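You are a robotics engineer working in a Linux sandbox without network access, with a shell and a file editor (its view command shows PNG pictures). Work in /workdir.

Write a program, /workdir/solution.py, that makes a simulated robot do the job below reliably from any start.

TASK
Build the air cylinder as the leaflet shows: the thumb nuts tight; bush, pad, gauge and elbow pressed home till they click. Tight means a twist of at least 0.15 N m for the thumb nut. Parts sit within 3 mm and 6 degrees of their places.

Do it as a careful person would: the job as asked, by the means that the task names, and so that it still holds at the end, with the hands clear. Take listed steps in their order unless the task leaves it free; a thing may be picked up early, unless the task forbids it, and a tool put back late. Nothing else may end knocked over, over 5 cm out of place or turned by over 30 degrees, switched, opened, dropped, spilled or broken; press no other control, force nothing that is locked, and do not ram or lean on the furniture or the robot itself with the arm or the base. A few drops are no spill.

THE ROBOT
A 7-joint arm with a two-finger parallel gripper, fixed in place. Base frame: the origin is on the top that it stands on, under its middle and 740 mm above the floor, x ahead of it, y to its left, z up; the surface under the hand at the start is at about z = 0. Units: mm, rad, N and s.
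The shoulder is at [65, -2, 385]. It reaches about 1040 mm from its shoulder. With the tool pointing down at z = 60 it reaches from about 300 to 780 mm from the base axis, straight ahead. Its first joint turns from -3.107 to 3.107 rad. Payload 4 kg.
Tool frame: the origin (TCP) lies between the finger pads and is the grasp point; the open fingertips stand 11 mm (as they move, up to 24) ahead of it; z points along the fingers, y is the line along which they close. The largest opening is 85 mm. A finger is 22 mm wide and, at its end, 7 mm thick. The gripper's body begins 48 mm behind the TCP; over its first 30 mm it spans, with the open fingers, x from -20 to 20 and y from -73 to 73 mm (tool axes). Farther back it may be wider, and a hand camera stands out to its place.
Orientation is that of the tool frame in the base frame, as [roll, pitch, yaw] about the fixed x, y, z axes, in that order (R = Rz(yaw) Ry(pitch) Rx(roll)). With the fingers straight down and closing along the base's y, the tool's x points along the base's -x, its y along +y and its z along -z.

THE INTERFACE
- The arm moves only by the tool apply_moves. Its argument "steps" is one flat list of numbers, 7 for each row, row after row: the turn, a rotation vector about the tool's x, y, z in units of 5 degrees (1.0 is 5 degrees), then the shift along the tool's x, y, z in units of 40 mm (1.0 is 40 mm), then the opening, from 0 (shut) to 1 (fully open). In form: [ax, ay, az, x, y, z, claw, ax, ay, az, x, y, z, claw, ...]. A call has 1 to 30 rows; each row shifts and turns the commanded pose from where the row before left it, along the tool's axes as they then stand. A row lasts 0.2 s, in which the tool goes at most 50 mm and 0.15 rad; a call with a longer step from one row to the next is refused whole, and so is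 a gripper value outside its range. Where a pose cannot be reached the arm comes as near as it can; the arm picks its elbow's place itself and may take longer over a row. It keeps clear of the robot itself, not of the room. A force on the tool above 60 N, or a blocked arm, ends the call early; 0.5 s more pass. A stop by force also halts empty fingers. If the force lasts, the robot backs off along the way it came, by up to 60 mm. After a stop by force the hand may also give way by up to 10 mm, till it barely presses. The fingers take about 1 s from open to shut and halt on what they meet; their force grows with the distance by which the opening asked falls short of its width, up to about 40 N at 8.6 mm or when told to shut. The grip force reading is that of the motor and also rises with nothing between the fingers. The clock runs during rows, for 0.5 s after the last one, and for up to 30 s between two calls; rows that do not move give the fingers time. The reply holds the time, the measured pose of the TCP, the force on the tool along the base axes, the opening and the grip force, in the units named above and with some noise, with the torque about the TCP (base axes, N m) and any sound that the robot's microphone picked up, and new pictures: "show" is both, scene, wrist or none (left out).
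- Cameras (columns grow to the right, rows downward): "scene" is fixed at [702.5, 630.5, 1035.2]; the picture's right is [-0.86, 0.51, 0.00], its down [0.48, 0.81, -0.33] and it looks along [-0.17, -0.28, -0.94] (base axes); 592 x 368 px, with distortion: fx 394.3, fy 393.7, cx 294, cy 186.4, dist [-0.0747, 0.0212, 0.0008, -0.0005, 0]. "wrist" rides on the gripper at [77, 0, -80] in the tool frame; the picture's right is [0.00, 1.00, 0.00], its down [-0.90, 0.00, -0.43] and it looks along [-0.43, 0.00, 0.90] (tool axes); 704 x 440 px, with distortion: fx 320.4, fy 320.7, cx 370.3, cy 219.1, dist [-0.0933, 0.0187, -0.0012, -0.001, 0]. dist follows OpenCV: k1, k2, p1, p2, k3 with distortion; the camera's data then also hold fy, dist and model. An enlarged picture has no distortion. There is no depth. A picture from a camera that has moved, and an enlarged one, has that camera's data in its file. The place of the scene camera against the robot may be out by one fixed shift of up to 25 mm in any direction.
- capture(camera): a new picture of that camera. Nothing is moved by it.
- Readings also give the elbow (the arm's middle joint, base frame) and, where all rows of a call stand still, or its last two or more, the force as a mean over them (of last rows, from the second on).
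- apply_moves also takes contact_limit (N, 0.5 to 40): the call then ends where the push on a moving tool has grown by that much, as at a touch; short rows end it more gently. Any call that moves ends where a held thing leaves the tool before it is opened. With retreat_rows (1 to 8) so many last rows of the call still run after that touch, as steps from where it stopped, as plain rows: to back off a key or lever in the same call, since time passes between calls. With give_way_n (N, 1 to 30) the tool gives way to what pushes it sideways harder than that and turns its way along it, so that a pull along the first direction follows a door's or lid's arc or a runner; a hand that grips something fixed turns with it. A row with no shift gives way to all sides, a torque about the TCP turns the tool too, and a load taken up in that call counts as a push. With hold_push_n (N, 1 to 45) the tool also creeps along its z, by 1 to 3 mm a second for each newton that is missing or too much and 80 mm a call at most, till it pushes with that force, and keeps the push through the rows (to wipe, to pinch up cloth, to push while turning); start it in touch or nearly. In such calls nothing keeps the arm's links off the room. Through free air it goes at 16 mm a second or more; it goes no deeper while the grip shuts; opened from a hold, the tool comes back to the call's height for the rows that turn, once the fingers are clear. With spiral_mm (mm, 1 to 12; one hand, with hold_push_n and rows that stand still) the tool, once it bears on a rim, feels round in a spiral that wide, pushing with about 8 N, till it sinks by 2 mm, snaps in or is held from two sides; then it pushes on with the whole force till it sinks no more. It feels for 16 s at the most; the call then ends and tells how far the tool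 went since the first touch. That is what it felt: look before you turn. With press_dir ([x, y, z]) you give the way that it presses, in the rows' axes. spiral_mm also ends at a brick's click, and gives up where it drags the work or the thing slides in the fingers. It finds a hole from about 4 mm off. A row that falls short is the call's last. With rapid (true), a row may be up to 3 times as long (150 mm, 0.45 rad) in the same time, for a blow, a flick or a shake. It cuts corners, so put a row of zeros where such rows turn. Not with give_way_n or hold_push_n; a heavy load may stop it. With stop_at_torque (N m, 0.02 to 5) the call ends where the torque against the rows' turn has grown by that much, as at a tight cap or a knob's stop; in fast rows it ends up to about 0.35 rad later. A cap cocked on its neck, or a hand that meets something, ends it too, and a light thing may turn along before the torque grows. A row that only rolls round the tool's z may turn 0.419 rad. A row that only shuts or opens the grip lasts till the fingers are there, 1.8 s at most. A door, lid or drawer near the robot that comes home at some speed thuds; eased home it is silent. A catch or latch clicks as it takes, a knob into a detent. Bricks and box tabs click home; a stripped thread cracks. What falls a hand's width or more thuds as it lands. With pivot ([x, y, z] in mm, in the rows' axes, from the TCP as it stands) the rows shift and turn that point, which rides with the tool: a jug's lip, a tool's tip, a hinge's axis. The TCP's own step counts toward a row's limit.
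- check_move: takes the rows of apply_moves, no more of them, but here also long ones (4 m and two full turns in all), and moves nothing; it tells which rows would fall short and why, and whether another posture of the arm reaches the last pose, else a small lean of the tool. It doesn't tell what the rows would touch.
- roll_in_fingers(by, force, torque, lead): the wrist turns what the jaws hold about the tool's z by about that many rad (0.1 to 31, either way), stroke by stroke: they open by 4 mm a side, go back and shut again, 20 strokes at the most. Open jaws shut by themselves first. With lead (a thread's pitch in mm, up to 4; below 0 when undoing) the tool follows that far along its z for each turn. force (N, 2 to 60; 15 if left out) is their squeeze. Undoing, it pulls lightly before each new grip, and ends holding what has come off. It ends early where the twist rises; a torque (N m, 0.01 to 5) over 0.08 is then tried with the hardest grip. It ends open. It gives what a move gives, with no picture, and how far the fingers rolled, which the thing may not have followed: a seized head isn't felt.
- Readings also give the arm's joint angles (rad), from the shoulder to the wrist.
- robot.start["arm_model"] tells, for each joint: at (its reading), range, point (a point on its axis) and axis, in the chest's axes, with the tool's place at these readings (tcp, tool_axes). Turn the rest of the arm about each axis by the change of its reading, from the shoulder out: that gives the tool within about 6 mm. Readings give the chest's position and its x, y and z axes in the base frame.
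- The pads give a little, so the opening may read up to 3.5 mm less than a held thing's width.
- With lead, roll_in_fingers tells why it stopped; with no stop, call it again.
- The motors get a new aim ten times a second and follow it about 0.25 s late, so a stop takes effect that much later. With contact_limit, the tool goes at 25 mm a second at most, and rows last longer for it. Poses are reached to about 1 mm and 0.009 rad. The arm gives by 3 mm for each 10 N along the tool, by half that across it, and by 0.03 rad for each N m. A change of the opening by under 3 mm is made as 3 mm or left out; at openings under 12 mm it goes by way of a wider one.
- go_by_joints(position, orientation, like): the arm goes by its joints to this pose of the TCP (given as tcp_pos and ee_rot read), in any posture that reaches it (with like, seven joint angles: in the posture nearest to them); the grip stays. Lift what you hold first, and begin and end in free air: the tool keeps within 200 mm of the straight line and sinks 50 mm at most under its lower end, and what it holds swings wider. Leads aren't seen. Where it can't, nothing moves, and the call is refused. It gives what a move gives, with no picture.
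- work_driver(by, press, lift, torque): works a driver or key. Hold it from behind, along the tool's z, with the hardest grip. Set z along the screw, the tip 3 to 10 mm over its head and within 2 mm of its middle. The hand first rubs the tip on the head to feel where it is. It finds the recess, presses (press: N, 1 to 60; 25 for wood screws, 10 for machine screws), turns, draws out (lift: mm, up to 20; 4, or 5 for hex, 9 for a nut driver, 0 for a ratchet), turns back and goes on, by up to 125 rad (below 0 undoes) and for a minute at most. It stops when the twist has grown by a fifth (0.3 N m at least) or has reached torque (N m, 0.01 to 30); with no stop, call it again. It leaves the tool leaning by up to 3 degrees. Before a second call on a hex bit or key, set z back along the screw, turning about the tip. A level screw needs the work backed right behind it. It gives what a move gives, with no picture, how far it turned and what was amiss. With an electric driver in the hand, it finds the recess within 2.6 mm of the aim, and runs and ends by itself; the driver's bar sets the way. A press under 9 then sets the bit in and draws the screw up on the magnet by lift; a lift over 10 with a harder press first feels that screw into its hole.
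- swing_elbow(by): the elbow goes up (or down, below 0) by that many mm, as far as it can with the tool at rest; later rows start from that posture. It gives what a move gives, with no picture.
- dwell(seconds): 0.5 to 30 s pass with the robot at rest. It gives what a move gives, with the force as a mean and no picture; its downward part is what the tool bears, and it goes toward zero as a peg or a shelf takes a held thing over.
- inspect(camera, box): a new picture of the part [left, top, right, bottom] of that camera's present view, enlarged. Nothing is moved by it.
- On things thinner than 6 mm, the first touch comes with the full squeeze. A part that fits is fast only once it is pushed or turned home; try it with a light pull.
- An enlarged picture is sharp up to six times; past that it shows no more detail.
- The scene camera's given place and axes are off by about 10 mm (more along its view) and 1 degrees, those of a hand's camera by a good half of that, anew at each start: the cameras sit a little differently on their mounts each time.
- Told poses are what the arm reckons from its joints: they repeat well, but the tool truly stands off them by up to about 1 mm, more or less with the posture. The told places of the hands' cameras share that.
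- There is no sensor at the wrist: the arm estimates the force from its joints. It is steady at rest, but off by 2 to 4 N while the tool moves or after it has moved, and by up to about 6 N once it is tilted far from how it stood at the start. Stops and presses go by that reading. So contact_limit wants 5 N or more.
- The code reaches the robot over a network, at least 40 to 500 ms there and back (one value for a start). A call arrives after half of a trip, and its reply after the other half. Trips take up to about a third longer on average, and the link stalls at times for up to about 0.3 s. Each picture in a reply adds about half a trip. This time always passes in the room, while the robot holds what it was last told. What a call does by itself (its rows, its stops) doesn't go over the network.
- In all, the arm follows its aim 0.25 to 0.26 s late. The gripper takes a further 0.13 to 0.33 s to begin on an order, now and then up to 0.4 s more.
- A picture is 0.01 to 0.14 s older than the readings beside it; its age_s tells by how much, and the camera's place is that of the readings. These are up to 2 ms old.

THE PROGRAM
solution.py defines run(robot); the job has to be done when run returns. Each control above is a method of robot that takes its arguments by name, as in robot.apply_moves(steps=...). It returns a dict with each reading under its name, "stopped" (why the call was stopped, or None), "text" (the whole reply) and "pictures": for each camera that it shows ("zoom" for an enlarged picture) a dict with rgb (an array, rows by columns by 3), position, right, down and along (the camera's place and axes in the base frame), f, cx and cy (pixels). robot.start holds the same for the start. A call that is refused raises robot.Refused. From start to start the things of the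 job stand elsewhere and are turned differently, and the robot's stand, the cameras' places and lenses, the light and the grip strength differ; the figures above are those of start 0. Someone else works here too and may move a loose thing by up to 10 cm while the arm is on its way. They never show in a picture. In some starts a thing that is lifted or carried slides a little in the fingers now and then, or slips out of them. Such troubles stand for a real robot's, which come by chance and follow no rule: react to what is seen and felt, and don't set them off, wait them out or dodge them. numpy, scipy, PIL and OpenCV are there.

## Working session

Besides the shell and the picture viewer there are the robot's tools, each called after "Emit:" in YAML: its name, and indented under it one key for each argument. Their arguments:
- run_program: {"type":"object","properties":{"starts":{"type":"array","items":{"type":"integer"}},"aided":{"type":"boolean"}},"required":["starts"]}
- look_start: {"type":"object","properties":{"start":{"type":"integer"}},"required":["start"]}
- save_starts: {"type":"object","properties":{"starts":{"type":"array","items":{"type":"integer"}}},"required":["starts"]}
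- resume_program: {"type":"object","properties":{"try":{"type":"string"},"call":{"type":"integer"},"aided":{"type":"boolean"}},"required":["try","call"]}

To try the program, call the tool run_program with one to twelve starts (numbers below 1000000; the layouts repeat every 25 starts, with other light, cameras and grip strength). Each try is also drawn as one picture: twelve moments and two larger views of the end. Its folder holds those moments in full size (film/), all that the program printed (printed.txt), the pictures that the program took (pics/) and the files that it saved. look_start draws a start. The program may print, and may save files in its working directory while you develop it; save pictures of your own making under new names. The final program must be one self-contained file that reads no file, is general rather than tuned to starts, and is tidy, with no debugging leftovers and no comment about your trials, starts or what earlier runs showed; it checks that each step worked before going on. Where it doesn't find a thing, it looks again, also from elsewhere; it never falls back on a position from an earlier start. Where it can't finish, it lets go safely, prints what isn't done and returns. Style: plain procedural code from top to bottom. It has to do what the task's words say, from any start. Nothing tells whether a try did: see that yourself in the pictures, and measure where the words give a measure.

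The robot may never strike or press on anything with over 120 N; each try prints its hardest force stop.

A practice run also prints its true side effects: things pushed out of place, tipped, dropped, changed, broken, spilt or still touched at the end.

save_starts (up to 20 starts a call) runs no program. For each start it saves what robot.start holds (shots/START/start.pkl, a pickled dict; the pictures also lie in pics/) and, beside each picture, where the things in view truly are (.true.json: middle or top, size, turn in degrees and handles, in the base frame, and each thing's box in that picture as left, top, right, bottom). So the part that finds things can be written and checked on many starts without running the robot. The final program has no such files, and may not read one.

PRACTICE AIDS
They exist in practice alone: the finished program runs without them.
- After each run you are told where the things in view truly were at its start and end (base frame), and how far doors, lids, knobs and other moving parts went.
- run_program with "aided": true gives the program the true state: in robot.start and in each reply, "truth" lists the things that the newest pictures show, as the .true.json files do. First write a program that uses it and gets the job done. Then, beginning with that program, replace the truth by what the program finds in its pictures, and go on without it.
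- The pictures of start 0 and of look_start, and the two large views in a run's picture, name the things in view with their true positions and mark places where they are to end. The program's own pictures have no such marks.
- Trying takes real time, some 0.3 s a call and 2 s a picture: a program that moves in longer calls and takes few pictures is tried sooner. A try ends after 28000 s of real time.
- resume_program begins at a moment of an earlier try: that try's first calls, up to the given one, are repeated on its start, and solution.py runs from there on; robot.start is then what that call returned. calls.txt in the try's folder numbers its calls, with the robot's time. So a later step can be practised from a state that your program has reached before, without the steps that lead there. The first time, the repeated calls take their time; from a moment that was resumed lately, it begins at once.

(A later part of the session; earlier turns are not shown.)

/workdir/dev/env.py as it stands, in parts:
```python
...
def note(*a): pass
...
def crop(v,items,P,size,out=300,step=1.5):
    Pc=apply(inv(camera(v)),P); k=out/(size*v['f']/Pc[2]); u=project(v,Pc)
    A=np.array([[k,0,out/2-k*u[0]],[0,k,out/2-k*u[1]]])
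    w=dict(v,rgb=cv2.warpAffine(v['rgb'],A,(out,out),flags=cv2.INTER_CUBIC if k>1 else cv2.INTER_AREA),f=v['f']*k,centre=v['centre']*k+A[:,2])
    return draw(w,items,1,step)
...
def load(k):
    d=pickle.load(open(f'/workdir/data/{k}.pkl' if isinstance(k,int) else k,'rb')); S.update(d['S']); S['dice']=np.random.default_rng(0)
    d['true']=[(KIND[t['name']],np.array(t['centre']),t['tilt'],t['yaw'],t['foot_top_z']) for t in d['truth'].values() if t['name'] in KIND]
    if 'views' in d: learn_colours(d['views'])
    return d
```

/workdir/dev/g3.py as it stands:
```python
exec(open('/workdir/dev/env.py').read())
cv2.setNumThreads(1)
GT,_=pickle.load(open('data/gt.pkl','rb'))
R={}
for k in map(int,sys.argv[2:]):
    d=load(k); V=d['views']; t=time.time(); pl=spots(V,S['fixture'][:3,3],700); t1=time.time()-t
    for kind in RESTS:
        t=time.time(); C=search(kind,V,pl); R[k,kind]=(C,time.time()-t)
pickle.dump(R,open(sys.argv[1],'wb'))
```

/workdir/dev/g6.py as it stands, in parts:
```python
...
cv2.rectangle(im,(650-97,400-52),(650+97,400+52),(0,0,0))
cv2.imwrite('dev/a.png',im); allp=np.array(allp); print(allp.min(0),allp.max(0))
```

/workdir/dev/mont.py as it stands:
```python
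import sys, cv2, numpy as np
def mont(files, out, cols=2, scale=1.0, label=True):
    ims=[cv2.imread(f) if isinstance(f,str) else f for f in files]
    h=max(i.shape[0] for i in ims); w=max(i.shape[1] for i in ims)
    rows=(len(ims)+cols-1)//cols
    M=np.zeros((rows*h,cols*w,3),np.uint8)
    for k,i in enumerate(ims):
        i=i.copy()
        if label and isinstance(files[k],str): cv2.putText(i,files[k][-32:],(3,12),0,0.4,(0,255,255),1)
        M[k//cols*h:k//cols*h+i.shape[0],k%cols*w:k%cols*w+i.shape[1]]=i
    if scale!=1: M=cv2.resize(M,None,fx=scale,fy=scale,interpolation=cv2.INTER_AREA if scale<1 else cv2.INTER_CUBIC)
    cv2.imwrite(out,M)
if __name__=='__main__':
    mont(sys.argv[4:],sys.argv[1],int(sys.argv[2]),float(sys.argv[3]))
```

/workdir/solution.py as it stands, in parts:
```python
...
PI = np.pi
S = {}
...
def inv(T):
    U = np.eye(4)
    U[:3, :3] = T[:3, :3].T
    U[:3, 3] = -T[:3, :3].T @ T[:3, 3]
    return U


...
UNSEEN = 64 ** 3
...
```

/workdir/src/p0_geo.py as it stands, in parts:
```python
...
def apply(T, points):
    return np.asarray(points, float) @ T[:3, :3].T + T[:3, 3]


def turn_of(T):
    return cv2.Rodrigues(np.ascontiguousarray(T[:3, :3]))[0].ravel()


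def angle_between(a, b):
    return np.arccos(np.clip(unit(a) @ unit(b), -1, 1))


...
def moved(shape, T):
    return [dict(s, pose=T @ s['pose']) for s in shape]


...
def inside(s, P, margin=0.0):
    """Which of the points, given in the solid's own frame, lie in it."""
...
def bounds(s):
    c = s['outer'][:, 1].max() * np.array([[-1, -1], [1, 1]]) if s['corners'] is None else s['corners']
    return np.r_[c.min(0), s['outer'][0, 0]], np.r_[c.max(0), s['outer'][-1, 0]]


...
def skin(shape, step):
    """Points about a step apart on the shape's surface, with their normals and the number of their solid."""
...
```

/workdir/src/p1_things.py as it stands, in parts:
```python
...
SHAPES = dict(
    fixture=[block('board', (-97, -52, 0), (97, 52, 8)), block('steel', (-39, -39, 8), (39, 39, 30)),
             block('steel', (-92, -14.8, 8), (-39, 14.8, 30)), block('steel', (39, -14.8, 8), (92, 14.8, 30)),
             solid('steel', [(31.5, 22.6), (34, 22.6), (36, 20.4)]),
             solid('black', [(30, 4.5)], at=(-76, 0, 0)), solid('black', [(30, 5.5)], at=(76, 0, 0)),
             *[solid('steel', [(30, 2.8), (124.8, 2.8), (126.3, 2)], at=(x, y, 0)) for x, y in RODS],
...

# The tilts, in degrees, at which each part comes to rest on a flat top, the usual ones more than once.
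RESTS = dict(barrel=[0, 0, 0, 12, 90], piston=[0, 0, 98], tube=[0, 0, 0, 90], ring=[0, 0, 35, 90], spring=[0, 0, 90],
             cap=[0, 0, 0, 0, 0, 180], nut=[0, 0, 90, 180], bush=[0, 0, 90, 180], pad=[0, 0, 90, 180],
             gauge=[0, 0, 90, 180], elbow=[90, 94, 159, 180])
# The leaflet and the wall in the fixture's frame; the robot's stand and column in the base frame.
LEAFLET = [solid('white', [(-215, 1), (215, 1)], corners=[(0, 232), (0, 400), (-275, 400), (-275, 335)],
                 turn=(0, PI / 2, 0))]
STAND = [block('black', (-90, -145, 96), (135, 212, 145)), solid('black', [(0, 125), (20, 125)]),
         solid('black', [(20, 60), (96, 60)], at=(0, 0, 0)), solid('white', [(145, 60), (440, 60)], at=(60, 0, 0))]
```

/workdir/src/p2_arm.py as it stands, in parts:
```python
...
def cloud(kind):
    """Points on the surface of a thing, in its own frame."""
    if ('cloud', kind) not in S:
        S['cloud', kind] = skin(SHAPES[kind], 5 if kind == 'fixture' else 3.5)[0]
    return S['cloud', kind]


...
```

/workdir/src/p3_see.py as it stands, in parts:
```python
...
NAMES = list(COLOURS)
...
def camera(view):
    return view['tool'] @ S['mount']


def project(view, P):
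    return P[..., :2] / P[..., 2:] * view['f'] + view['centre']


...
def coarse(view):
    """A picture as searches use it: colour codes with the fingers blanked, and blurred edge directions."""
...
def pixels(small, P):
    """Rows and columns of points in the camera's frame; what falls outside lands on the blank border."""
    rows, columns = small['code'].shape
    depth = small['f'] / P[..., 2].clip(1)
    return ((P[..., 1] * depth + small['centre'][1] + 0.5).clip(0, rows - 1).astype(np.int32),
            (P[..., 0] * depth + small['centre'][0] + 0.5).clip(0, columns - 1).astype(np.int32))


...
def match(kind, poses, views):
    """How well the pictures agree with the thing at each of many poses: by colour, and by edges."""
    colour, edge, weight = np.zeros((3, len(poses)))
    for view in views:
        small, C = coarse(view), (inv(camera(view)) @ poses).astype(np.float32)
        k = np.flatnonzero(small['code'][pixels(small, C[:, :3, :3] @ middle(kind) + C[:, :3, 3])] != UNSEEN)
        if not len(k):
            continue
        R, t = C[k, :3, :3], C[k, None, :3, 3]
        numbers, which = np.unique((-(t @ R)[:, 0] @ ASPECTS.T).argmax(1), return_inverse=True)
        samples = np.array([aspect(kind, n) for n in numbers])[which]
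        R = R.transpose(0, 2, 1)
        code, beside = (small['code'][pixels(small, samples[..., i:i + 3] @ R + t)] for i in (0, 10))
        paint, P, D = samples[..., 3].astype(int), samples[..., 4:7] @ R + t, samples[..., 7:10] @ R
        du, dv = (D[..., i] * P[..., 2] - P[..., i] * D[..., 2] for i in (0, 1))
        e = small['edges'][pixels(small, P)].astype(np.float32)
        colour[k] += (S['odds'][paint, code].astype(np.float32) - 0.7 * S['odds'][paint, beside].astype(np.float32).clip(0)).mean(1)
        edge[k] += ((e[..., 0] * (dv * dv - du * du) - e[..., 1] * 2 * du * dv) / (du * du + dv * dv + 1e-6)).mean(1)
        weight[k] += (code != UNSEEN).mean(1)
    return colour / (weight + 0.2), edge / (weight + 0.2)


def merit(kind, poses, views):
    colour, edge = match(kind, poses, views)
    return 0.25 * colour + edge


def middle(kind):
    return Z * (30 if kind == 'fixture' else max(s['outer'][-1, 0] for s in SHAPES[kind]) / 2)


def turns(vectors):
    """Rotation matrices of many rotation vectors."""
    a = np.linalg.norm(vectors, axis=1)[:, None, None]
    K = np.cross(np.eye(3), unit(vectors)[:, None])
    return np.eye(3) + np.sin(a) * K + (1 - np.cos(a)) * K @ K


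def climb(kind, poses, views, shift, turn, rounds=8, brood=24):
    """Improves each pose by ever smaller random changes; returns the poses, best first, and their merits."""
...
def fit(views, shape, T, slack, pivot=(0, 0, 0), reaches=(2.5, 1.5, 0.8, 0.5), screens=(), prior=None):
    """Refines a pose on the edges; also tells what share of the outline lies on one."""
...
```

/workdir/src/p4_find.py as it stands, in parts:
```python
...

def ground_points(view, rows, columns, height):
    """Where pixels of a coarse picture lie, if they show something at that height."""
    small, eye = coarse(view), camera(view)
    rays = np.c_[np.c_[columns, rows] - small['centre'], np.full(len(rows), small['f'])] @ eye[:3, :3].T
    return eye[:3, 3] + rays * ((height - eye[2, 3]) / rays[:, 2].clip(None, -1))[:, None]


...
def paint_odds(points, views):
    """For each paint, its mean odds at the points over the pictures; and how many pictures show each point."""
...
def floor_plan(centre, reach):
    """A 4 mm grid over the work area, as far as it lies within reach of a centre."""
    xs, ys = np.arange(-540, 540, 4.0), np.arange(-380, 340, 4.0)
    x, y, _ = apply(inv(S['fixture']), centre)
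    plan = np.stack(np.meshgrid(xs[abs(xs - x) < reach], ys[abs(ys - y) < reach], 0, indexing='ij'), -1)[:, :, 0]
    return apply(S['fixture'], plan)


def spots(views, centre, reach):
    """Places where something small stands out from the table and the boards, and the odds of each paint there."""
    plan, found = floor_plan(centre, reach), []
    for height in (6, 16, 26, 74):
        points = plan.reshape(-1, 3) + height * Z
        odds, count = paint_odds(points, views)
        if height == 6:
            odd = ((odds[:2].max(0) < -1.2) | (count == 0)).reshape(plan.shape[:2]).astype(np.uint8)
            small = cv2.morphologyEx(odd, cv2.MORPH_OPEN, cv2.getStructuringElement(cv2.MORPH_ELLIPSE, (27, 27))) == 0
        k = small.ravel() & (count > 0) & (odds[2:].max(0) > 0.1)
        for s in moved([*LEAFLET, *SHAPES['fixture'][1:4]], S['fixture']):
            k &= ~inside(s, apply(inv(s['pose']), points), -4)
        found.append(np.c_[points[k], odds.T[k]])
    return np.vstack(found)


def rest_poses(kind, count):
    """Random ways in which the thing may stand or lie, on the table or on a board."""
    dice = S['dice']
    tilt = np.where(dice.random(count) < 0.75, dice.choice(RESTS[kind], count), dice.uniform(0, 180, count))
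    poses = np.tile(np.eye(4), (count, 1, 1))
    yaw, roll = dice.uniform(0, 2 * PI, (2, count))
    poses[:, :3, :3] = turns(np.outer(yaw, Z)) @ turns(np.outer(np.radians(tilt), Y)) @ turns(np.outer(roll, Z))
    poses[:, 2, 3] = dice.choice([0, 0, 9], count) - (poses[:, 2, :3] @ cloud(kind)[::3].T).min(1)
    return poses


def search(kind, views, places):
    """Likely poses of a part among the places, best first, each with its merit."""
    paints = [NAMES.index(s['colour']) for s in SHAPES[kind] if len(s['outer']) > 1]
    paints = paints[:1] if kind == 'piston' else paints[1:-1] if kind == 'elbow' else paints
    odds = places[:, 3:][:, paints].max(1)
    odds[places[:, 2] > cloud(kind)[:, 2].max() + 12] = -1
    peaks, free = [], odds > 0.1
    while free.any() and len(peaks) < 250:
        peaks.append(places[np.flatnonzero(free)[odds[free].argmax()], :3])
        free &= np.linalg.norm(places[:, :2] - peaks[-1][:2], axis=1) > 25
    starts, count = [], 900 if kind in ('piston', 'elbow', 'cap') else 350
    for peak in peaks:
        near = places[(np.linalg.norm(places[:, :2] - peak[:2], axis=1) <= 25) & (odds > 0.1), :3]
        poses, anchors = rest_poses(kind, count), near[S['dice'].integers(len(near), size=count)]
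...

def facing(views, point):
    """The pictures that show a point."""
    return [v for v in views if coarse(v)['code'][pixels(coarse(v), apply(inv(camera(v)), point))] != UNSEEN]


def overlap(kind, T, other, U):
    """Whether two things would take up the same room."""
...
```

```bash
cd /workdir && python3 - <<'E'
p='src/p3_see.py'; s=open(p).read()
s=s.replace("return colour / (weight + 0.2), edge / (weight + 0.2)","return colour / (weight + 0.4), edge / (weight + 0.4)")
s=s.replace("return Z * (30 if kind == 'fixture' else max(s['outer'][-1, 0] for s in SHAPES[kind]) / 2)","return Z * min(25, height(kind) / 2)")
s=s.replace("def middle(kind):","def height(kind):\n    return max(s['outer'][-1, 0] for s in SHAPES[kind])\n\n\ndef middle(kind):")
open(p,'w').write(s)
p='src/p4_find.py'; s=open(p).read()
a=s.index('def spots('); b=s.index('def facing(views')
s=s[:a]+'''def spots(views, centre, reach):
    """Places where something stands out from the table and the boards, and by how much each paint does there."""
    plan, found = floor_plan(centre, reach), []
    for level in (6, 16, 26):
        points = plan.reshape(-1, 3) + level * Z
        odds, count = paint_odds(points, views)
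        odds = (odds * count / (count + 0.4)).reshape(-1, *plan.shape[:2]).astype(np.float32)
        odds = np.array([cv2.blur(o, (2, 2)) - cv2.blur(o.clip(0), (25, 25)) for o in odds]).reshape(len(NAMES), -1)
        k = odds[2:].max(0) > 0.1
        for s in moved([*LEAFLET, *SHAPES['fixture'][1:4]], S['fixture']):
            k &= ~inside(s, apply(inv(s['pose']), points), -4)
        found.append(np.c_[points[k], odds.T[k]])
    return np.vstack(found)


def rest_poses(kind, count):
    """Random ways in which the thing may stand or lie, on the table or on a board."""
    dice = S['dice']
    yaw, tilt, roll = dice.uniform(0, (2 * PI, PI, 2 * PI), (count, 3)).T
    usual = dice.random(count) < 0.75
    tilt[usual], roll[usual] = np.radians(dice.choice(RESTS[kind], usual.sum())), dice.choice([0, PI], usual.sum())
    poses = np.tile(np.eye(4), (count, 1, 1))
    poses[:, :3, :3] = turns(np.outer(yaw, Z)) @ turns(np.outer(tilt, Y)) @ turns(np.outer(roll, Z))
    poses[:, 2, 3] = dice.choice([0, 0, 9], count) - (poses[:, 2, :3] @ cloud(kind)[::3].T).min(1)
    return poses


def search(kind, views, places, effort=1):
    """Likely poses of a part among the places, best first, each with a score."""
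    paints = [NAMES.index(s['colour']) for s in SHAPES[kind] if len(s['outer']) > 1]
    odds = places[:, 3:][:, paints[:1] if kind == 'piston' else paints[2:3] if kind == 'elbow' else paints].max(1)
    peaks, free = [], odds > 0.1
    while free.any() and len(peaks) < 40:
        peaks.append(places[np.flatnonzero(free)[odds[free].argmax()], :3])
        free &= np.linalg.norm(places[:, :2] - peaks[-1][:2], axis=1) > 25
    starts, count = [], effort * (1500 if kind == 'piston' else 400)
    surface = cloud(kind)[cloud(kind)[:, 2] < (15 if kind == 'piston' else 99)]
    for peak in peaks:
        near = places[(np.linalg.norm(places[:, :2] - peak[:2], axis=1) <= 25) & (odds > 0.1), :3]
        poses, anchors = rest_poses(kind, count), near[S['dice'].integers(len(near), size=count)]
        points = surface[S['dice'].integers(len(surface), size=(count, 8))] @ poses[:, :3, :3].transpose(0, 2, 1)
        level = abs(points[..., 2] + poses[:, 2, 3:] - anchors[:, 2:]).argmin(1)
        poses[:, :2, 3] = (anchors - points[np.arange(count), level])[:, :2]
        starts += list(poses[np.argsort(-merit(kind, poses, facing(views, peak)[:3]))[:6 * effort]])
    if not starts:
        return []
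    starts, turn = np.array(starts), [0.25] * 3
    poses, _ = climb(kind, starts[np.argsort(-merit(kind, starts, views))[:100]], views, (4, 4, 2), turn, 5, 16)
    poses, merits = climb(kind, poses[:30], views, (2, 2, 2), turn, 10, 20)
    found = []
    for T, value in zip(poses, merits):
        twin = [overlap(kind, T, kind, U) and angle_between(T[:3, 2], U[:3, 2]) < 0.5 for _, U in found]
        if value > 0.3 and -4 < apply(T, cloud(kind))[:, 2].min() < 14 and not any(twin) and len(found) < 10:
            T, agreement = fit(facing(views, apply(T, middle(kind))), SHAPES[kind], T, (2, 2, 2, 0.1, 0.1, 0.1), middle(kind))
            found.append((merit(kind, T[None], views)[0] + agreement, T))
    return sorted(found, key=lambda f: -f[0])


'''+s[b:]
s=s.replace("def ground_points(view, rows, columns, height):","def ground_points(view, rows, columns, level):").replace("((height - eye[2, 3])","((level - eye[2, 3])")
open(p,'w').write(s)
E
cat > dev/g4.py <<'E'
exec(open('/workdir/dev/env.py').read())
GT,_=pickle.load(open('data/gt.pkl','rb'))
R={}; [R.update(pickle.load(open(f,'rb'))) for f in ('data/r0.pkl','data/r1.pkl')]
def judge(k,kind,T):
    c=apply(T,middle(kind)); ds=[np.linalg.norm(apply(o[1],middle(o[0]))-c) for o in GT[k]]; j=int(np.argmin(ds)); o=GT[k][j]
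    if o[0]==kind and ds[j]<6:
        a=np.degrees(angle_between(T[:3,2],o[1][:3,2])); a=min(a,180-a) if kind in('barrel','tube','ring','spring') else a
        if kind=='elbow': a=np.degrees(np.linalg.norm(turn_of(inv(T)@o[1])))
        if a<20: return 'ok',j
    return (o[0] if ds[j]<25 else '-'),j
for kind in RESTS:
    good={};bad={};miss=[]
    for (k,kk),(C,t) in R.items():
        if kk!=kind: continue
        for m,T in C:
            n,j=judge(k,kind,T)
            if n=='ok': good[k,j]=max(m,good.get((k,j),0))
            else: bad[n]=max(bad.get(n,0),round(float(m),2))
        miss+=[(k,o[6]) for j,o in enumerate(GT[k]) if o[0]==kind and (k,j) not in good]
    print(kind,'t',round(np.mean([t for (k,kk),(C,t) in R.items() if kk==kind]),1),'good',np.percentile(list(good.values()) or [0],[0,10,50]),'bad',dict(sorted(bad.items(),key=lambda x:-x[1])[:4]),'miss',miss)
for k in sorted({k for k,_ in R}):
    got=[]
    for m,kind,T in sorted([(m,kind,T) for (kk,kind),(C,t) in R.items() if kk==k for m,T in C],key=lambda x:-x[0]):
        if sum(g[1]==kind for g in got)<(4 if kind=='nut' else 1) and not any(overlap(kind,T,g[1],g[2]) for g in got): got.append((m,kind,T))
    w=[(kind,judge(k,kind,T)[0],round(float(m),2)) for m,kind,T in got if judge(k,kind,T)[0]!='ok']
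    if w or len(got)<14: print(k,len(got),w)
E
export OPENBLAS_NUM_THREADS=1; time (python3 dev/g3.py data/r0.pkl 0 1 2 3 4 5 6 7 8 9 10 11 & python3 dev/g3.py data/r1.pkl 12 13 14 15 16 18 19 20 21 23 24; wait); python3 dev/g4.py
```

```text
barrel t 0.9 good [1.03 1.09 1.25] bad {'barrel': 1.54, '-': 1.33} miss []
piston t 1.9 good [1.29 1.42 1.56] bad {'piston': 1.01, '-': 0.89} miss []
tube t 0.4 good [1.46 1.54 1.65] bad {'tube': 0.99, '-': 0.74} miss []
ring t 0.3 good [1.55 1.61 1.83] bad {'bush': 1.1} miss []
spring t 1.2 good [1.08 1.36 1.49] bad {'-': 1.47, 'gauge': 1.16, 'piston': 1.09} miss []
cap t 0.8 good [1.49 1.66 1.82] bad {'cap': 1.45} miss []
nut t 1.3 good [1.32 1.5  1.7 ] bad {'nut': 1.64, 'bush': 1.22, '-': 1.03, 'gauge': 0.93} miss [(5, 90), (6, 90), (15, 0), (18, 0)]
bush t 1.4 good [1.29 1.37 1.53] bad {'bush': 1.1, 'nut': 1.06, '-': 1.01, 'gauge': 0.8} miss []
pad t 1.1 good [1.43 1.46 1.68] bad {'pad': 1.78, 'spring': 1.23, '-': 1.1, 'gauge': 1.08} miss [(6, 0)]
gauge t 1.3 good [1.37 1.52 1.68] bad {'-': 1.13, 'spring': 0.97, 'pad': 0.74, 'piston': 0.71} miss []
elbow t 1.4 good [1.05 1.14 1.27] bad {'elbow': 1.17, 'gauge': 1.09, '-': 1.01, 'pad': 0.98} miss [(0, 94), (1, 180), (6, 180), (10, 94), (12, 94), (16, 94), (19, 94), (20, 94)]
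0 14 [('elbow', '-', 0.77)]
1 14 [('spring', '-', 1.47), ('barrel', 'barrel', 1.44), ('elbow', '-', 0.85)]
2 14 [('barrel', 'barrel', 1.16)]
3 14 [('barrel', 'barrel', 1.46)]
5 14 [('nut', 'nut', 1.09)]
6 14 [('pad', 'pad', 1.78), ('nut', 'nut', 1.06), ('elbow', '-', 0.86)]
9 14 [('barrel', 'barrel', 1.08)]
10 14 [('elbow', '-', 0.82)]
11 14 [('barrel', 'barrel', 1.25)]
12 14 [('elbow', '-', 0.77)]
13 14 [('barrel', '-', 1.11)]
15 14 [('nut', 'nut', 1.64), ('barrel', 'barrel', 1.22)]
16 14 [('elbow', '-', 0.91)]
18 14 [('nut', 'nut', 1.6)]
19 14 [('elbow', 'elbow', 1.17)]
20 14 [('elbow', 'elbow', 0.98)]
21 14 [('barrel', '-', 1.33)]
24 14 [('spring', '-', 1.43)]
real	2m32.380s
user	4m49.447s
sys	0m0.649s
```

```bash
cd /workdir && cat > dev/g7.py <<'E'
exec(open('/workdir/dev/env.py').read())
GT,_=pickle.load(open('data/gt.pkl','rb'))
R={}; [R.update(pickle.load(open(f,'rb'))) for f in ('data/r0.pkl','data/r1.pkl')]
ims=[]
for k,kind in ((0,'elbow'),(1,'elbow'),(6,'elbow'),(10,'elbow'),(12,'elbow'),(16,'elbow'),(19,'elbow'),(20,'elbow'),(6,'pad'),(15,'nut'),(18,'nut'),(5,'nut'),(6,'nut'),(13,'barrel'),(21,'barrel'),(1,'spring')):
    d=load(k); C=R[k,kind][0]
    def dist(o): return min([np.linalg.norm(apply(T,middle(kind))-apply(o[1],middle(kind)))+10*angle_between(T[:3,2],o[1][:3,2]) for m,T in C])
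    o=max([o for o in GT[k] if o[0]==kind],key=dist)
    c=apply(o[1],middle(kind)); near=min(C,key=lambda x:np.linalg.norm(apply(x[1],middle(kind))-c))
    if kind in('barrel','spring'): near=C[0]; c=apply(near[1],middle(kind))
    V=facing(d['views'],c)
    for v in (V*2)[:2]:
        im=crop(v,[(SHAPES[kind],near[1])],c,110 if kind=='barrel' else 70,150,3); cv2.putText(im,f'{k} {near[0]:.2f} gt{merit(kind,o[1][None],V)[0]:.2f} n{len(V)}',(2,12),0,.36,(0,255,255)); ims.append(im)
mont(ims,'dev/a.png',8,1)
E
python3 dev/g7.py
```

```text
(no output)
```

View /workdir/dev/a.png

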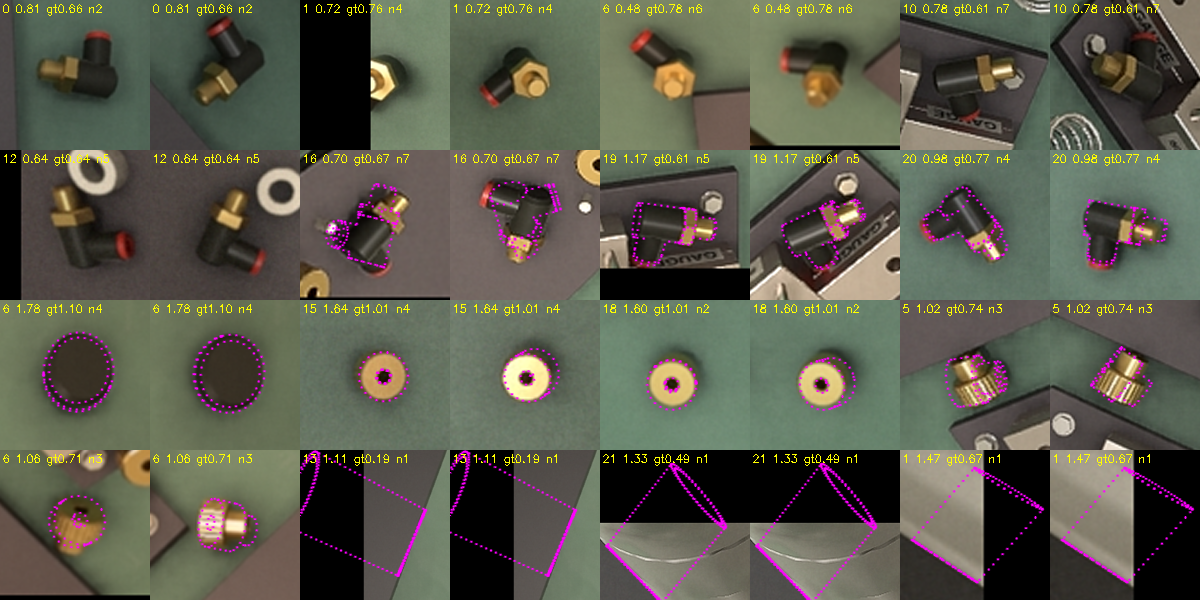

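```bash
cd /workdir && python3 - <<'E'
p='src/p4_find.py'; s=open(p).read()
a=s.index('def search('); b=s.index('def facing(views')
s=s[:a]+'''def guesses(kind, views, places, effort):
    """The best of many random poses that put a painted piece of the part where that paint was seen."""
    points, _, owner = skin(SHAPES[kind][:3 if kind == 'piston' else None], 3)
    paints = np.array([NAMES.index(s['colour']) for s in SHAPES[kind]])[owner]
    best, count = [], effort * (1200 if kind == 'piston' else 400)
    for paint in np.unique(paints):
        odds, surface = places[:, 3 + paint], points[paints == paint]
        free = odds > 0.1
        for _ in range(30 // len(np.unique(paints)) + 5):
            if not free.any():
                break
            peak = places[np.flatnonzero(free)[odds[free].argmax()], :3]
            near = free & (np.linalg.norm(places[:, :2] - peak[:2], axis=1) < 25)
            free &= ~near
            poses = rest_poses(kind, count)
            anchors = S['dice'].choice(places[near, :3], count, p=odds[near] ** 2 / (odds[near] ** 2).sum())
            pieces = S['dice'].choice(surface, (count, 8)) @ poses[:, :3, :3].transpose(0, 2, 1)
            level = abs(pieces[..., 2] + poses[:, 2, 3:] - anchors[:, 2:]).argmin(1)
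            poses[:, :2, 3] = (anchors - pieces[np.arange(count), level])[:, :2]
            best += list(poses[np.argsort(-merit(kind, poses, facing(views, peak)[:3]))[:6 * effort]])
    return np.array(best).reshape(-1, 4, 4)


def search(kind, views, places, effort=1):
    """Likely poses of a part among the places, best first, each with a score."""
    poses, found = guesses(kind, views, places, effort), []
    if not len(poses):
        return []
    poses, _ = climb(kind, poses[np.argsort(-merit(kind, poses, views))[:100]], views, (4, 4, 2), [0.25] * 3, 5, 16)
    for T, value in zip(*climb(kind, poses[:30], views, (2, 2, 2), [0.25] * 3, 10, 20)):
        twin = any(overlap(kind, T, kind, U) and abs((inv(T) @ U)[:3, :3].diagonal() - 1)[2 * (kind != 'elbow'):].max() < 0.1 for _, U in found)
        if value > 0.3 and -4 < apply(T, cloud(kind))[:, 2].min() < 14 and not twin and len(found) < 12:
            found.append(rate(kind, T, views))
    return sorted(found, key=lambda f: -f[0])


def rate(kind, T, views):
    """Refines a part's pose and scores it; a part that is really there scores over 1."""
    views = facing(views, apply(T, middle(kind)))
    T, agreement = fit(views, SHAPES[kind], T, (2, 2, 2, 0.1, 0.1, 0.1), middle(kind))
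    return merit(kind, T[None], views)[0] + agreement * (1 if len(views) > 1 else 0.4), T


'''+s[b:]
open(p,'w').write(s)
p='dev/g4.py'; s=open(p).read()
s=s.replace("c=apply(T,middle(kind)); ds=[np.linalg.norm(apply(o[1],middle(o[0]))-c)","c=apply(T,Z*height(kind)/2); ds=[np.linalg.norm(apply(o[1],Z*height(o[0])/2)-c)")
open(p,'w').write(s)
E
export OPENBLAS_NUM_THREADS=1; time (python3 dev/g3.py data/r0.pkl 0 1 2 3 4 5 6 7 8 9 10 11 & python3 dev/g3.py data/r1.pkl 12 13 14 15 16 18 19 20 21 23 24; wait); python3 dev/g4.py
```

```text
barrel t 0.7 good [0.94 1.15 1.24] bad {'barrel': 0.97, '-': 0.78} miss []
piston t 1.6 good [1.3  1.42 1.55] bad {'-': 1.01} miss []
tube t 0.3 good [1.47 1.54 1.66] bad {'-': 0.8} miss []
ring t 0.3 good [1.53 1.62 1.81] bad {'ring': 1.19, 'bush': 1.09} miss []
spring t 1.0 good [1.22 1.42 1.49] bad {'-': 1.27, 'gauge': 1.17, 'spring': 0.95} miss [(24, 90)]
cap t 0.8 good [1.49 1.68 1.82] bad {'cap': 1.46} miss []
nut t 1.2 good [1.16 1.5  1.7 ] bad {'nut': 1.39, 'bush': 1.23, '-': 1.05} miss [(5, 90)]
bush t 1.2 good [1.27 1.37 1.53] bad {'bush': 1.19, 'nut': 1.08, '-': 1.07, 'gauge': 0.89} miss []
pad t 1.0 good [1.45 1.54 1.7 ] bad {'pad': 1.78, 'spring': 1.31, 'gauge': 1.06, '-': 1.04} miss []
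gauge t 1.2 good [1.43 1.54 1.68] bad {'spring': 1.02, '-': 0.97, 'pad': 0.77} miss [(7, 0)]
elbow t 1.6 good [1.04 1.17 1.28] bad {'elbow': 1.21, 'gauge': 1.06, 'pad': 0.91, '-': 0.88} miss [(19, 94)]
5 14 [('nut', 'nut', 1.15)]
7 14 [('gauge', '-', 0.81)]
19 14 [('elbow', 'elbow', 1.18)]
24 14 [('spring', '-', 1.17)]
real	2m19.089s
user	4m24.742s
sys	0m0.560s
```

```bash
cd /workdir && cat >> src/p4_find.py <<'E'
def take_stock(views):
    """Finds all the parts that are still loose, and maps what else stands on the table."""
    places = spots(views, S['fixture'][:3, 3], 999)
    S['things'] = [t for t in S['things'] if t['fitted']]
    wanted, offers = list(ORDER), []
    for thing in S['things'][1:]:
        wanted.remove(thing['kind'])
    for kind in dict.fromkeys(wanted):
        found = search(kind, views, places)
        if sum(score > 1.3 for score, _ in found) < wanted.count(kind):
            found += search(kind, views, places, 3)
        offers += [(score, kind, T) for score, T in found if not any(
            other == kind and overlap(kind, T, kind, U) for other, U in S['mistaken'])]
    for score, kind, T in sorted(offers, key=lambda offer: -offer[0]):
        if score > 0.8 and kind in wanted and not any(overlap(kind, T, t['kind'], t['pose']) for t in S['things']):
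            S['things'].append(dict(kind=kind, pose=T, fitted=False))
            wanted.remove(kind)
            note('stock', kind, score, apply(T, middle(kind)), np.degrees(angle_between(T[:3, 2], Z)))
    map_clutter(views)


def ground_classes(view):
    """Each pixel as table (0), board (1), something else (2), something white (3) or of no account (4)."""
    small = coarse(view)
    table, board, white = (S['odds'][NAMES.index(name)][small['code']] for name in ('table', 'board', 'white'))
    classes = np.select([small['code'] == UNSEEN, table > -0.7, board > -0.9, white > 0], [4, 0, 1, 3], 2).astype(np.uint8)
    known = [s for t in S['things'] for s in moved(SHAPES[t['kind']], t['pose'])] + STAND
    for s in known:
        if len(s['outer']) > 1:
            P = apply(inv(camera(view)) @ s['pose'], skin([dict(s, pose=np.eye(4))], 1 + np.ptp(bounds(s)) / 12)[0])
            if P[:, 2].min() > 30:
                hull = cv2.convexHull(project(small, P).astype(np.int32))
                cv2.polylines(cv2.fillConvexPoly(classes, hull, 4), [hull], True, 4, 9)
    return classes


def map_clutter(views):
    """Notes points on the boards and on whatever no picture sees past, and the places where the table is bare."""
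    plan, classes = floor_plan(S['fixture'][:3, 3], 999), [ground_classes(view) for view in views]
    ground = plan.reshape(-1, 3)

    def votes(points):
        seen = [c[pixels(coarse(v), apply(inv(camera(v)), points))] for v, c in zip(views, classes)]
        return (np.array(seen)[:, None] == np.arange(4)[:, None]).sum(0)

    def tidy(mask, operation, size):
        return cv2.morphologyEx(mask.reshape(plan.shape[:2]).astype(np.uint8), operation, np.ones((size, size))).ravel() > 0

    table, board, other, white = votes(ground + 9 * Z)
    clutter = [ground[tidy(tidy(board + other + white > 4 * table, cv2.MORPH_OPEN, 5), cv2.MORPH_CLOSE, 7)] + 9 * Z]
    S['bare'] = ground[tidy(tidy(table >= board + other + white, cv2.MORPH_CLOSE, 3) & tidy(table > 0, cv2.MORPH_CLOSE, 15), cv2.MORPH_ERODE, 21)]
    columns = ground
    for level in [*range(14, 50, 4), *range(50, 290, 12)]:
        table, board, other, white = votes(columns + level * Z)
        standing = (other + white >= 2) & (other + white > 4 * (table + board))
        if level == 50:
            standing &= (white > other) & (np.linalg.norm(columns, axis=1) > 330)
        columns = columns[standing]
        clutter.append(columns[::1 if level < 50 else 3] + level * Z)
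    S['clutter'] = np.vstack(clutter)


E
python3 - <<'E'
p='/workdir/src/p4_find.py'; s=open(p).read()
s=s.replace("for _ in range(30 // len(np.unique(paints)) + 5):","for _ in range((30 // len(np.unique(paints)) + 5) * min(effort, 2)):")
open(p,'w').write(s)
p='/workdir/src/p1_things.py'; s=open(p).read()
s=s.replace("# The tilts, in degrees","ORDER = ['barrel', 'piston', 'tube', 'ring', 'spring', 'cap', 'nut', 'nut', 'nut', 'nut', 'bush', 'pad', 'gauge', 'elbow']\n\n# The tilts, in degrees")
open(p,'w').write(s)
E
cat > dev/h1.py <<'E'
exec(open('/workdir/dev/env.py').read())
GT,_=pickle.load(open('data/gt.pkl','rb'))
def plot(k=1):
    im=np.full((720,1080,3),255,np.uint8); F=inv(S['fixture'])
    def px(P): P=apply(F,P); return (340-P[:,1]).clip(0,719).astype(int),(540+P[:,0]).clip(0,1079).astype(int)
    for i,j in zip(*px(S['bare'])): im[i:i+4,j:j+4]=(200,255,200)
    C=S['clutter']; C=C[np.argsort(C[:,2])]
    for i,j,z in zip(*px(C),C[:,2]): im[i:i+4,j:j+4]=(200,200,200) if z<11 else (255,128,0) if z<20 else (0,160,0) if z<32 else (0,140,255) if z<49 else (0,0,255)
    for t in S['things']: im[px(apply(t['pose'],cloud(t['kind'])))]=0
    im[px(S['room'])]=(255,0,255)
    return im
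if __name__=='__main__':
  ims=[]
  for k in map(int,sys.argv[1:]):
    d=load(k); S['things']=[dict(kind='fixture',pose=S['fixture'],fitted=True)]+[dict(kind=o[0],pose=o[1],fitted=False) for o in GT[k]]
    t=time.time(); map_clutter(d['views']); print(k,len(S['clutter']),time.time()-t); ims.append(plot())
  mont(ims,'dev/a.png',2,.7)
E
python3 dev/h1.py 0 6 10 13
```

```text
0 39472 0.9211306571960449
6 40296 0.9369916915893555
10 63071 0.8159918785095215
13 60846 0.8230874538421631
```

View /workdir/dev/a.png

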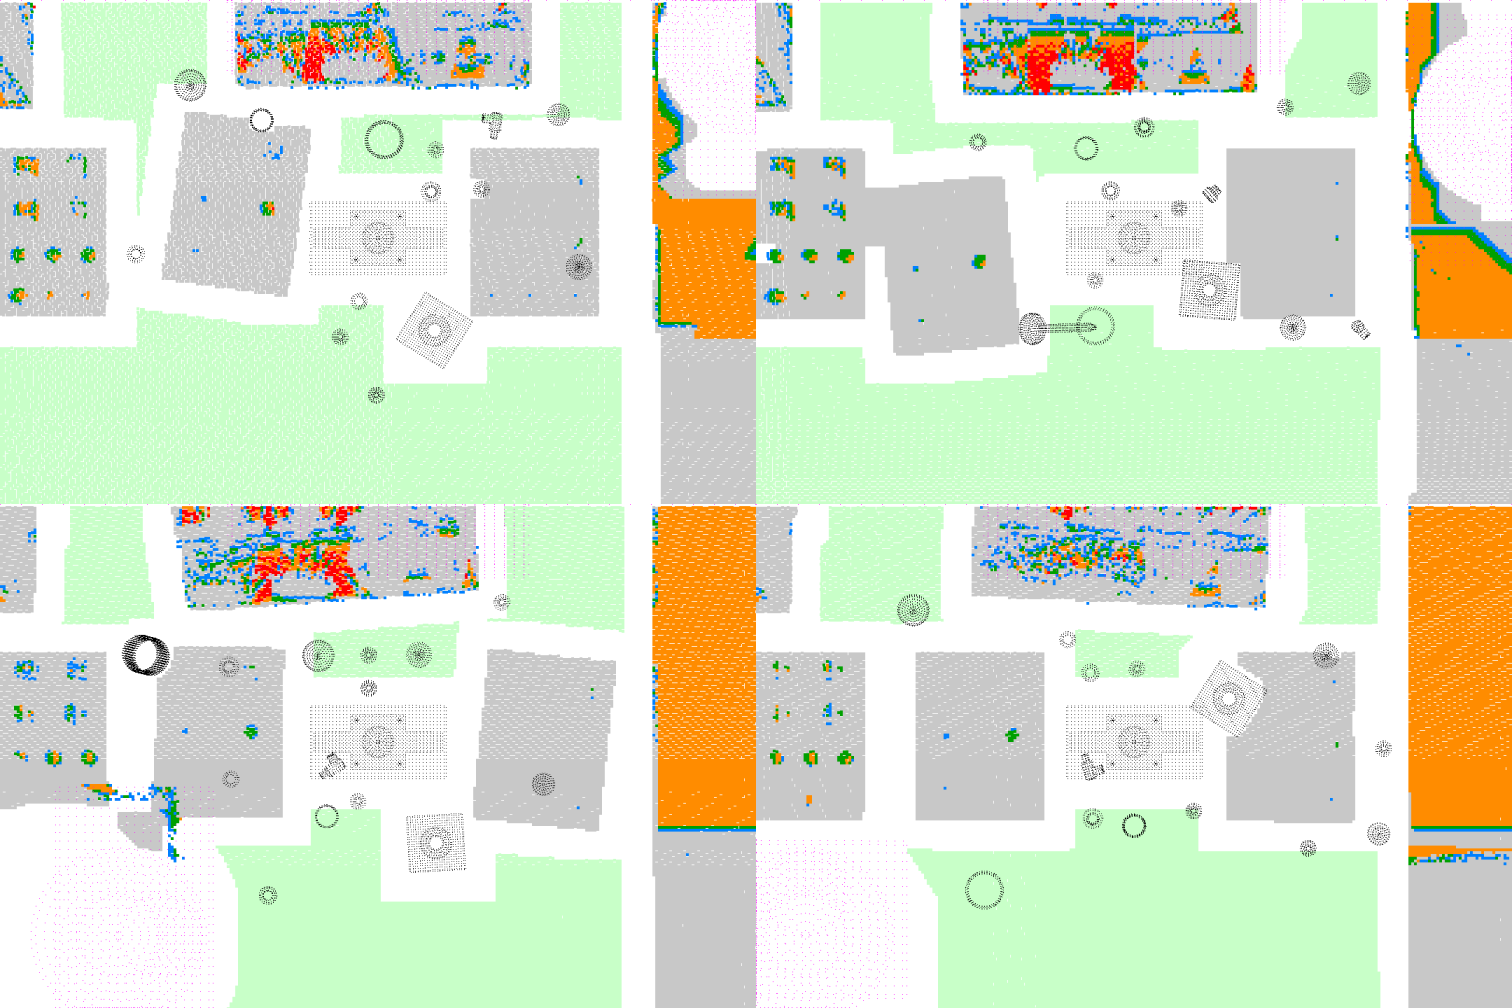

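```bash
cd /workdir && python3 - <<'E'
p='/workdir/src/p4_find.py'; s=open(p).read()
a=s.index("    table, board, white = (S['odds']"); b=s.index("    known = [s for t in S['things']")
s=s[:a]+'''    table, board, steel = (S['odds'][NAMES.index(name)][small['code']] for name in ('table', 'board', 'steel'))
    grey = (small['code'] // 64 % 64).astype(np.uint8)
    bright = grey > 1.25 * cv2.medianBlur(grey, 31) + 1
    classes = np.select([small['code'] == UNSEEN, (steel > -0.5) | bright, table > -0.7, board > -0.9], [4, 3, 0, 1], 2)
    classes = classes.astype(np.uint8)
'''+s[b:]
s=s.replace("something white (3)","something pale (3)").replace("white = votes","pale = votes").replace("other + white","other + pale").replace("(white > other)","(pale > other)")
a=s.index("        standing = (other + pale >= 2)"); b=s.index("    S['clutter'] = np.vstack(clutter)")
s=s[:a]+'''        standing = other + pale >= np.maximum(2 * (table + board) + (2 if level <= 50 else 0), 5 * table)
        if level == 50:
            standing &= (pale > other) & (np.linalg.norm(columns, axis=1) > 330)
        columns = columns[standing]
        clutter.append(columns + level * Z)
    clutter = np.vstack(clutter)
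    cells = np.where(clutter[:, 2:] > 40, clutter // 12, clutter)
    S['clutter'] = clutter[np.unique(cells, axis=0, return_index=True)[1]]


'''
open(p,'w').write(s)
p='/workdir/src/p1_things.py'; s=open(p).read()
s=s.replace("[(-215, 1), (215, 1)]","[(-170, 1), (170, 1)]")
open(p,'w').write(s)
E
python3 dev/h1.py 0 6 10 13
```

```text
0 66372 1.0583312511444092
6 73785 1.084075927734375
10 94675 0.9760780334472656
13 93918 0.9595580101013184
```

View /workdir/dev/a.png

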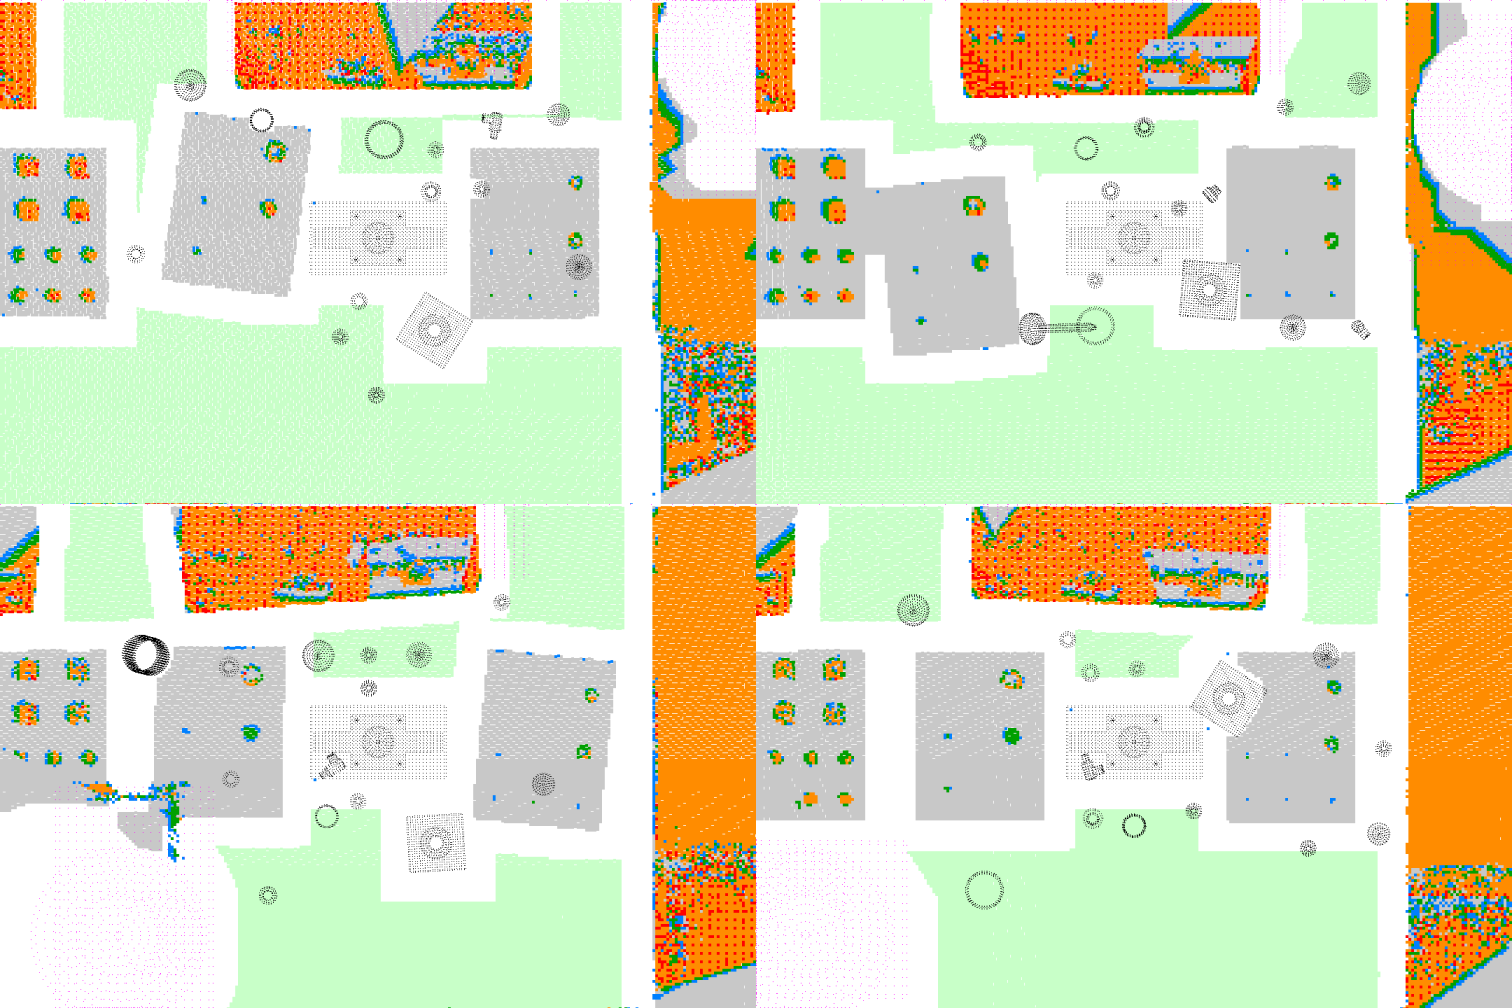

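```bash
cd /workdir && python3 - <<'E'
p='/workdir/src/p4_find.py'; s=open(p).read()
a=s.index("def map_clutter(views):")
s=s[:a]+'''def map_clutter(views):
    """Notes points on the boards and on whatever no picture sees past, and the places where the table is bare."""
    plan, classes = floor_plan(S['fixture'][:3, 3], 999), [ground_classes(view) for view in views]

    def votes(points):
        seen = [c[pixels(coarse(v), apply(inv(camera(v)), points))] for v, c in zip(views, classes)]
        return [(np.array(seen) == number).sum(0) for number in range(4)]

    def tidy(mask, operation, size):
        return cv2.morphologyEx(mask.astype(np.uint8), operation, np.ones((size, size))) > 0

    table, *others = votes(plan + 9 * Z)
    bare = tidy(table >= sum(others), cv2.MORPH_CLOSE, 3) & tidy(table > 0, cv2.MORPH_CLOSE, 15)
    heights = np.uint16(9) * tidy(tidy(sum(others) > 4 * table, cv2.MORPH_OPEN, 5), cv2.MORPH_CLOSE, 7)
    standing, levels = np.ones(heights.shape, bool), [*range(14, 50, 4), *range(50, 290, 8)]
    for level in levels:
        table, board, other, pale = votes(plan + level * Z)
        standing &= other + pale >= np.maximum(2 * (table + board) + (2 if level <= 50 else 0), 5 * table)
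        if level == 50:
            by_wall = apply(inv(S['fixture']), plan)[..., 1] > 150
            standing = tidy(tidy(standing & by_wall & (pale > other), cv2.MORPH_OPEN, 3), cv2.MORPH_CLOSE, 31)
        heights[standing] = level
    sunk = cv2.erode(heights, np.ones((3, 3)))
    S['clutter'] = np.vstack([plan[(heights == z) | (heights > z) & (sunk < z)] + z * Z for z in [9, *levels]])
    S['bare'] = plan[tidy(bare, cv2.MORPH_ERODE, 21)]


'''
open(p,'w').write(s)
E
python3 dev/h1.py 0 6 10 13
```

```text
0 48858 1.601243495941162
6 46405 1.6085684299468994
10 57404 1.3790900707244873
13 54455 1.428513526916504
```

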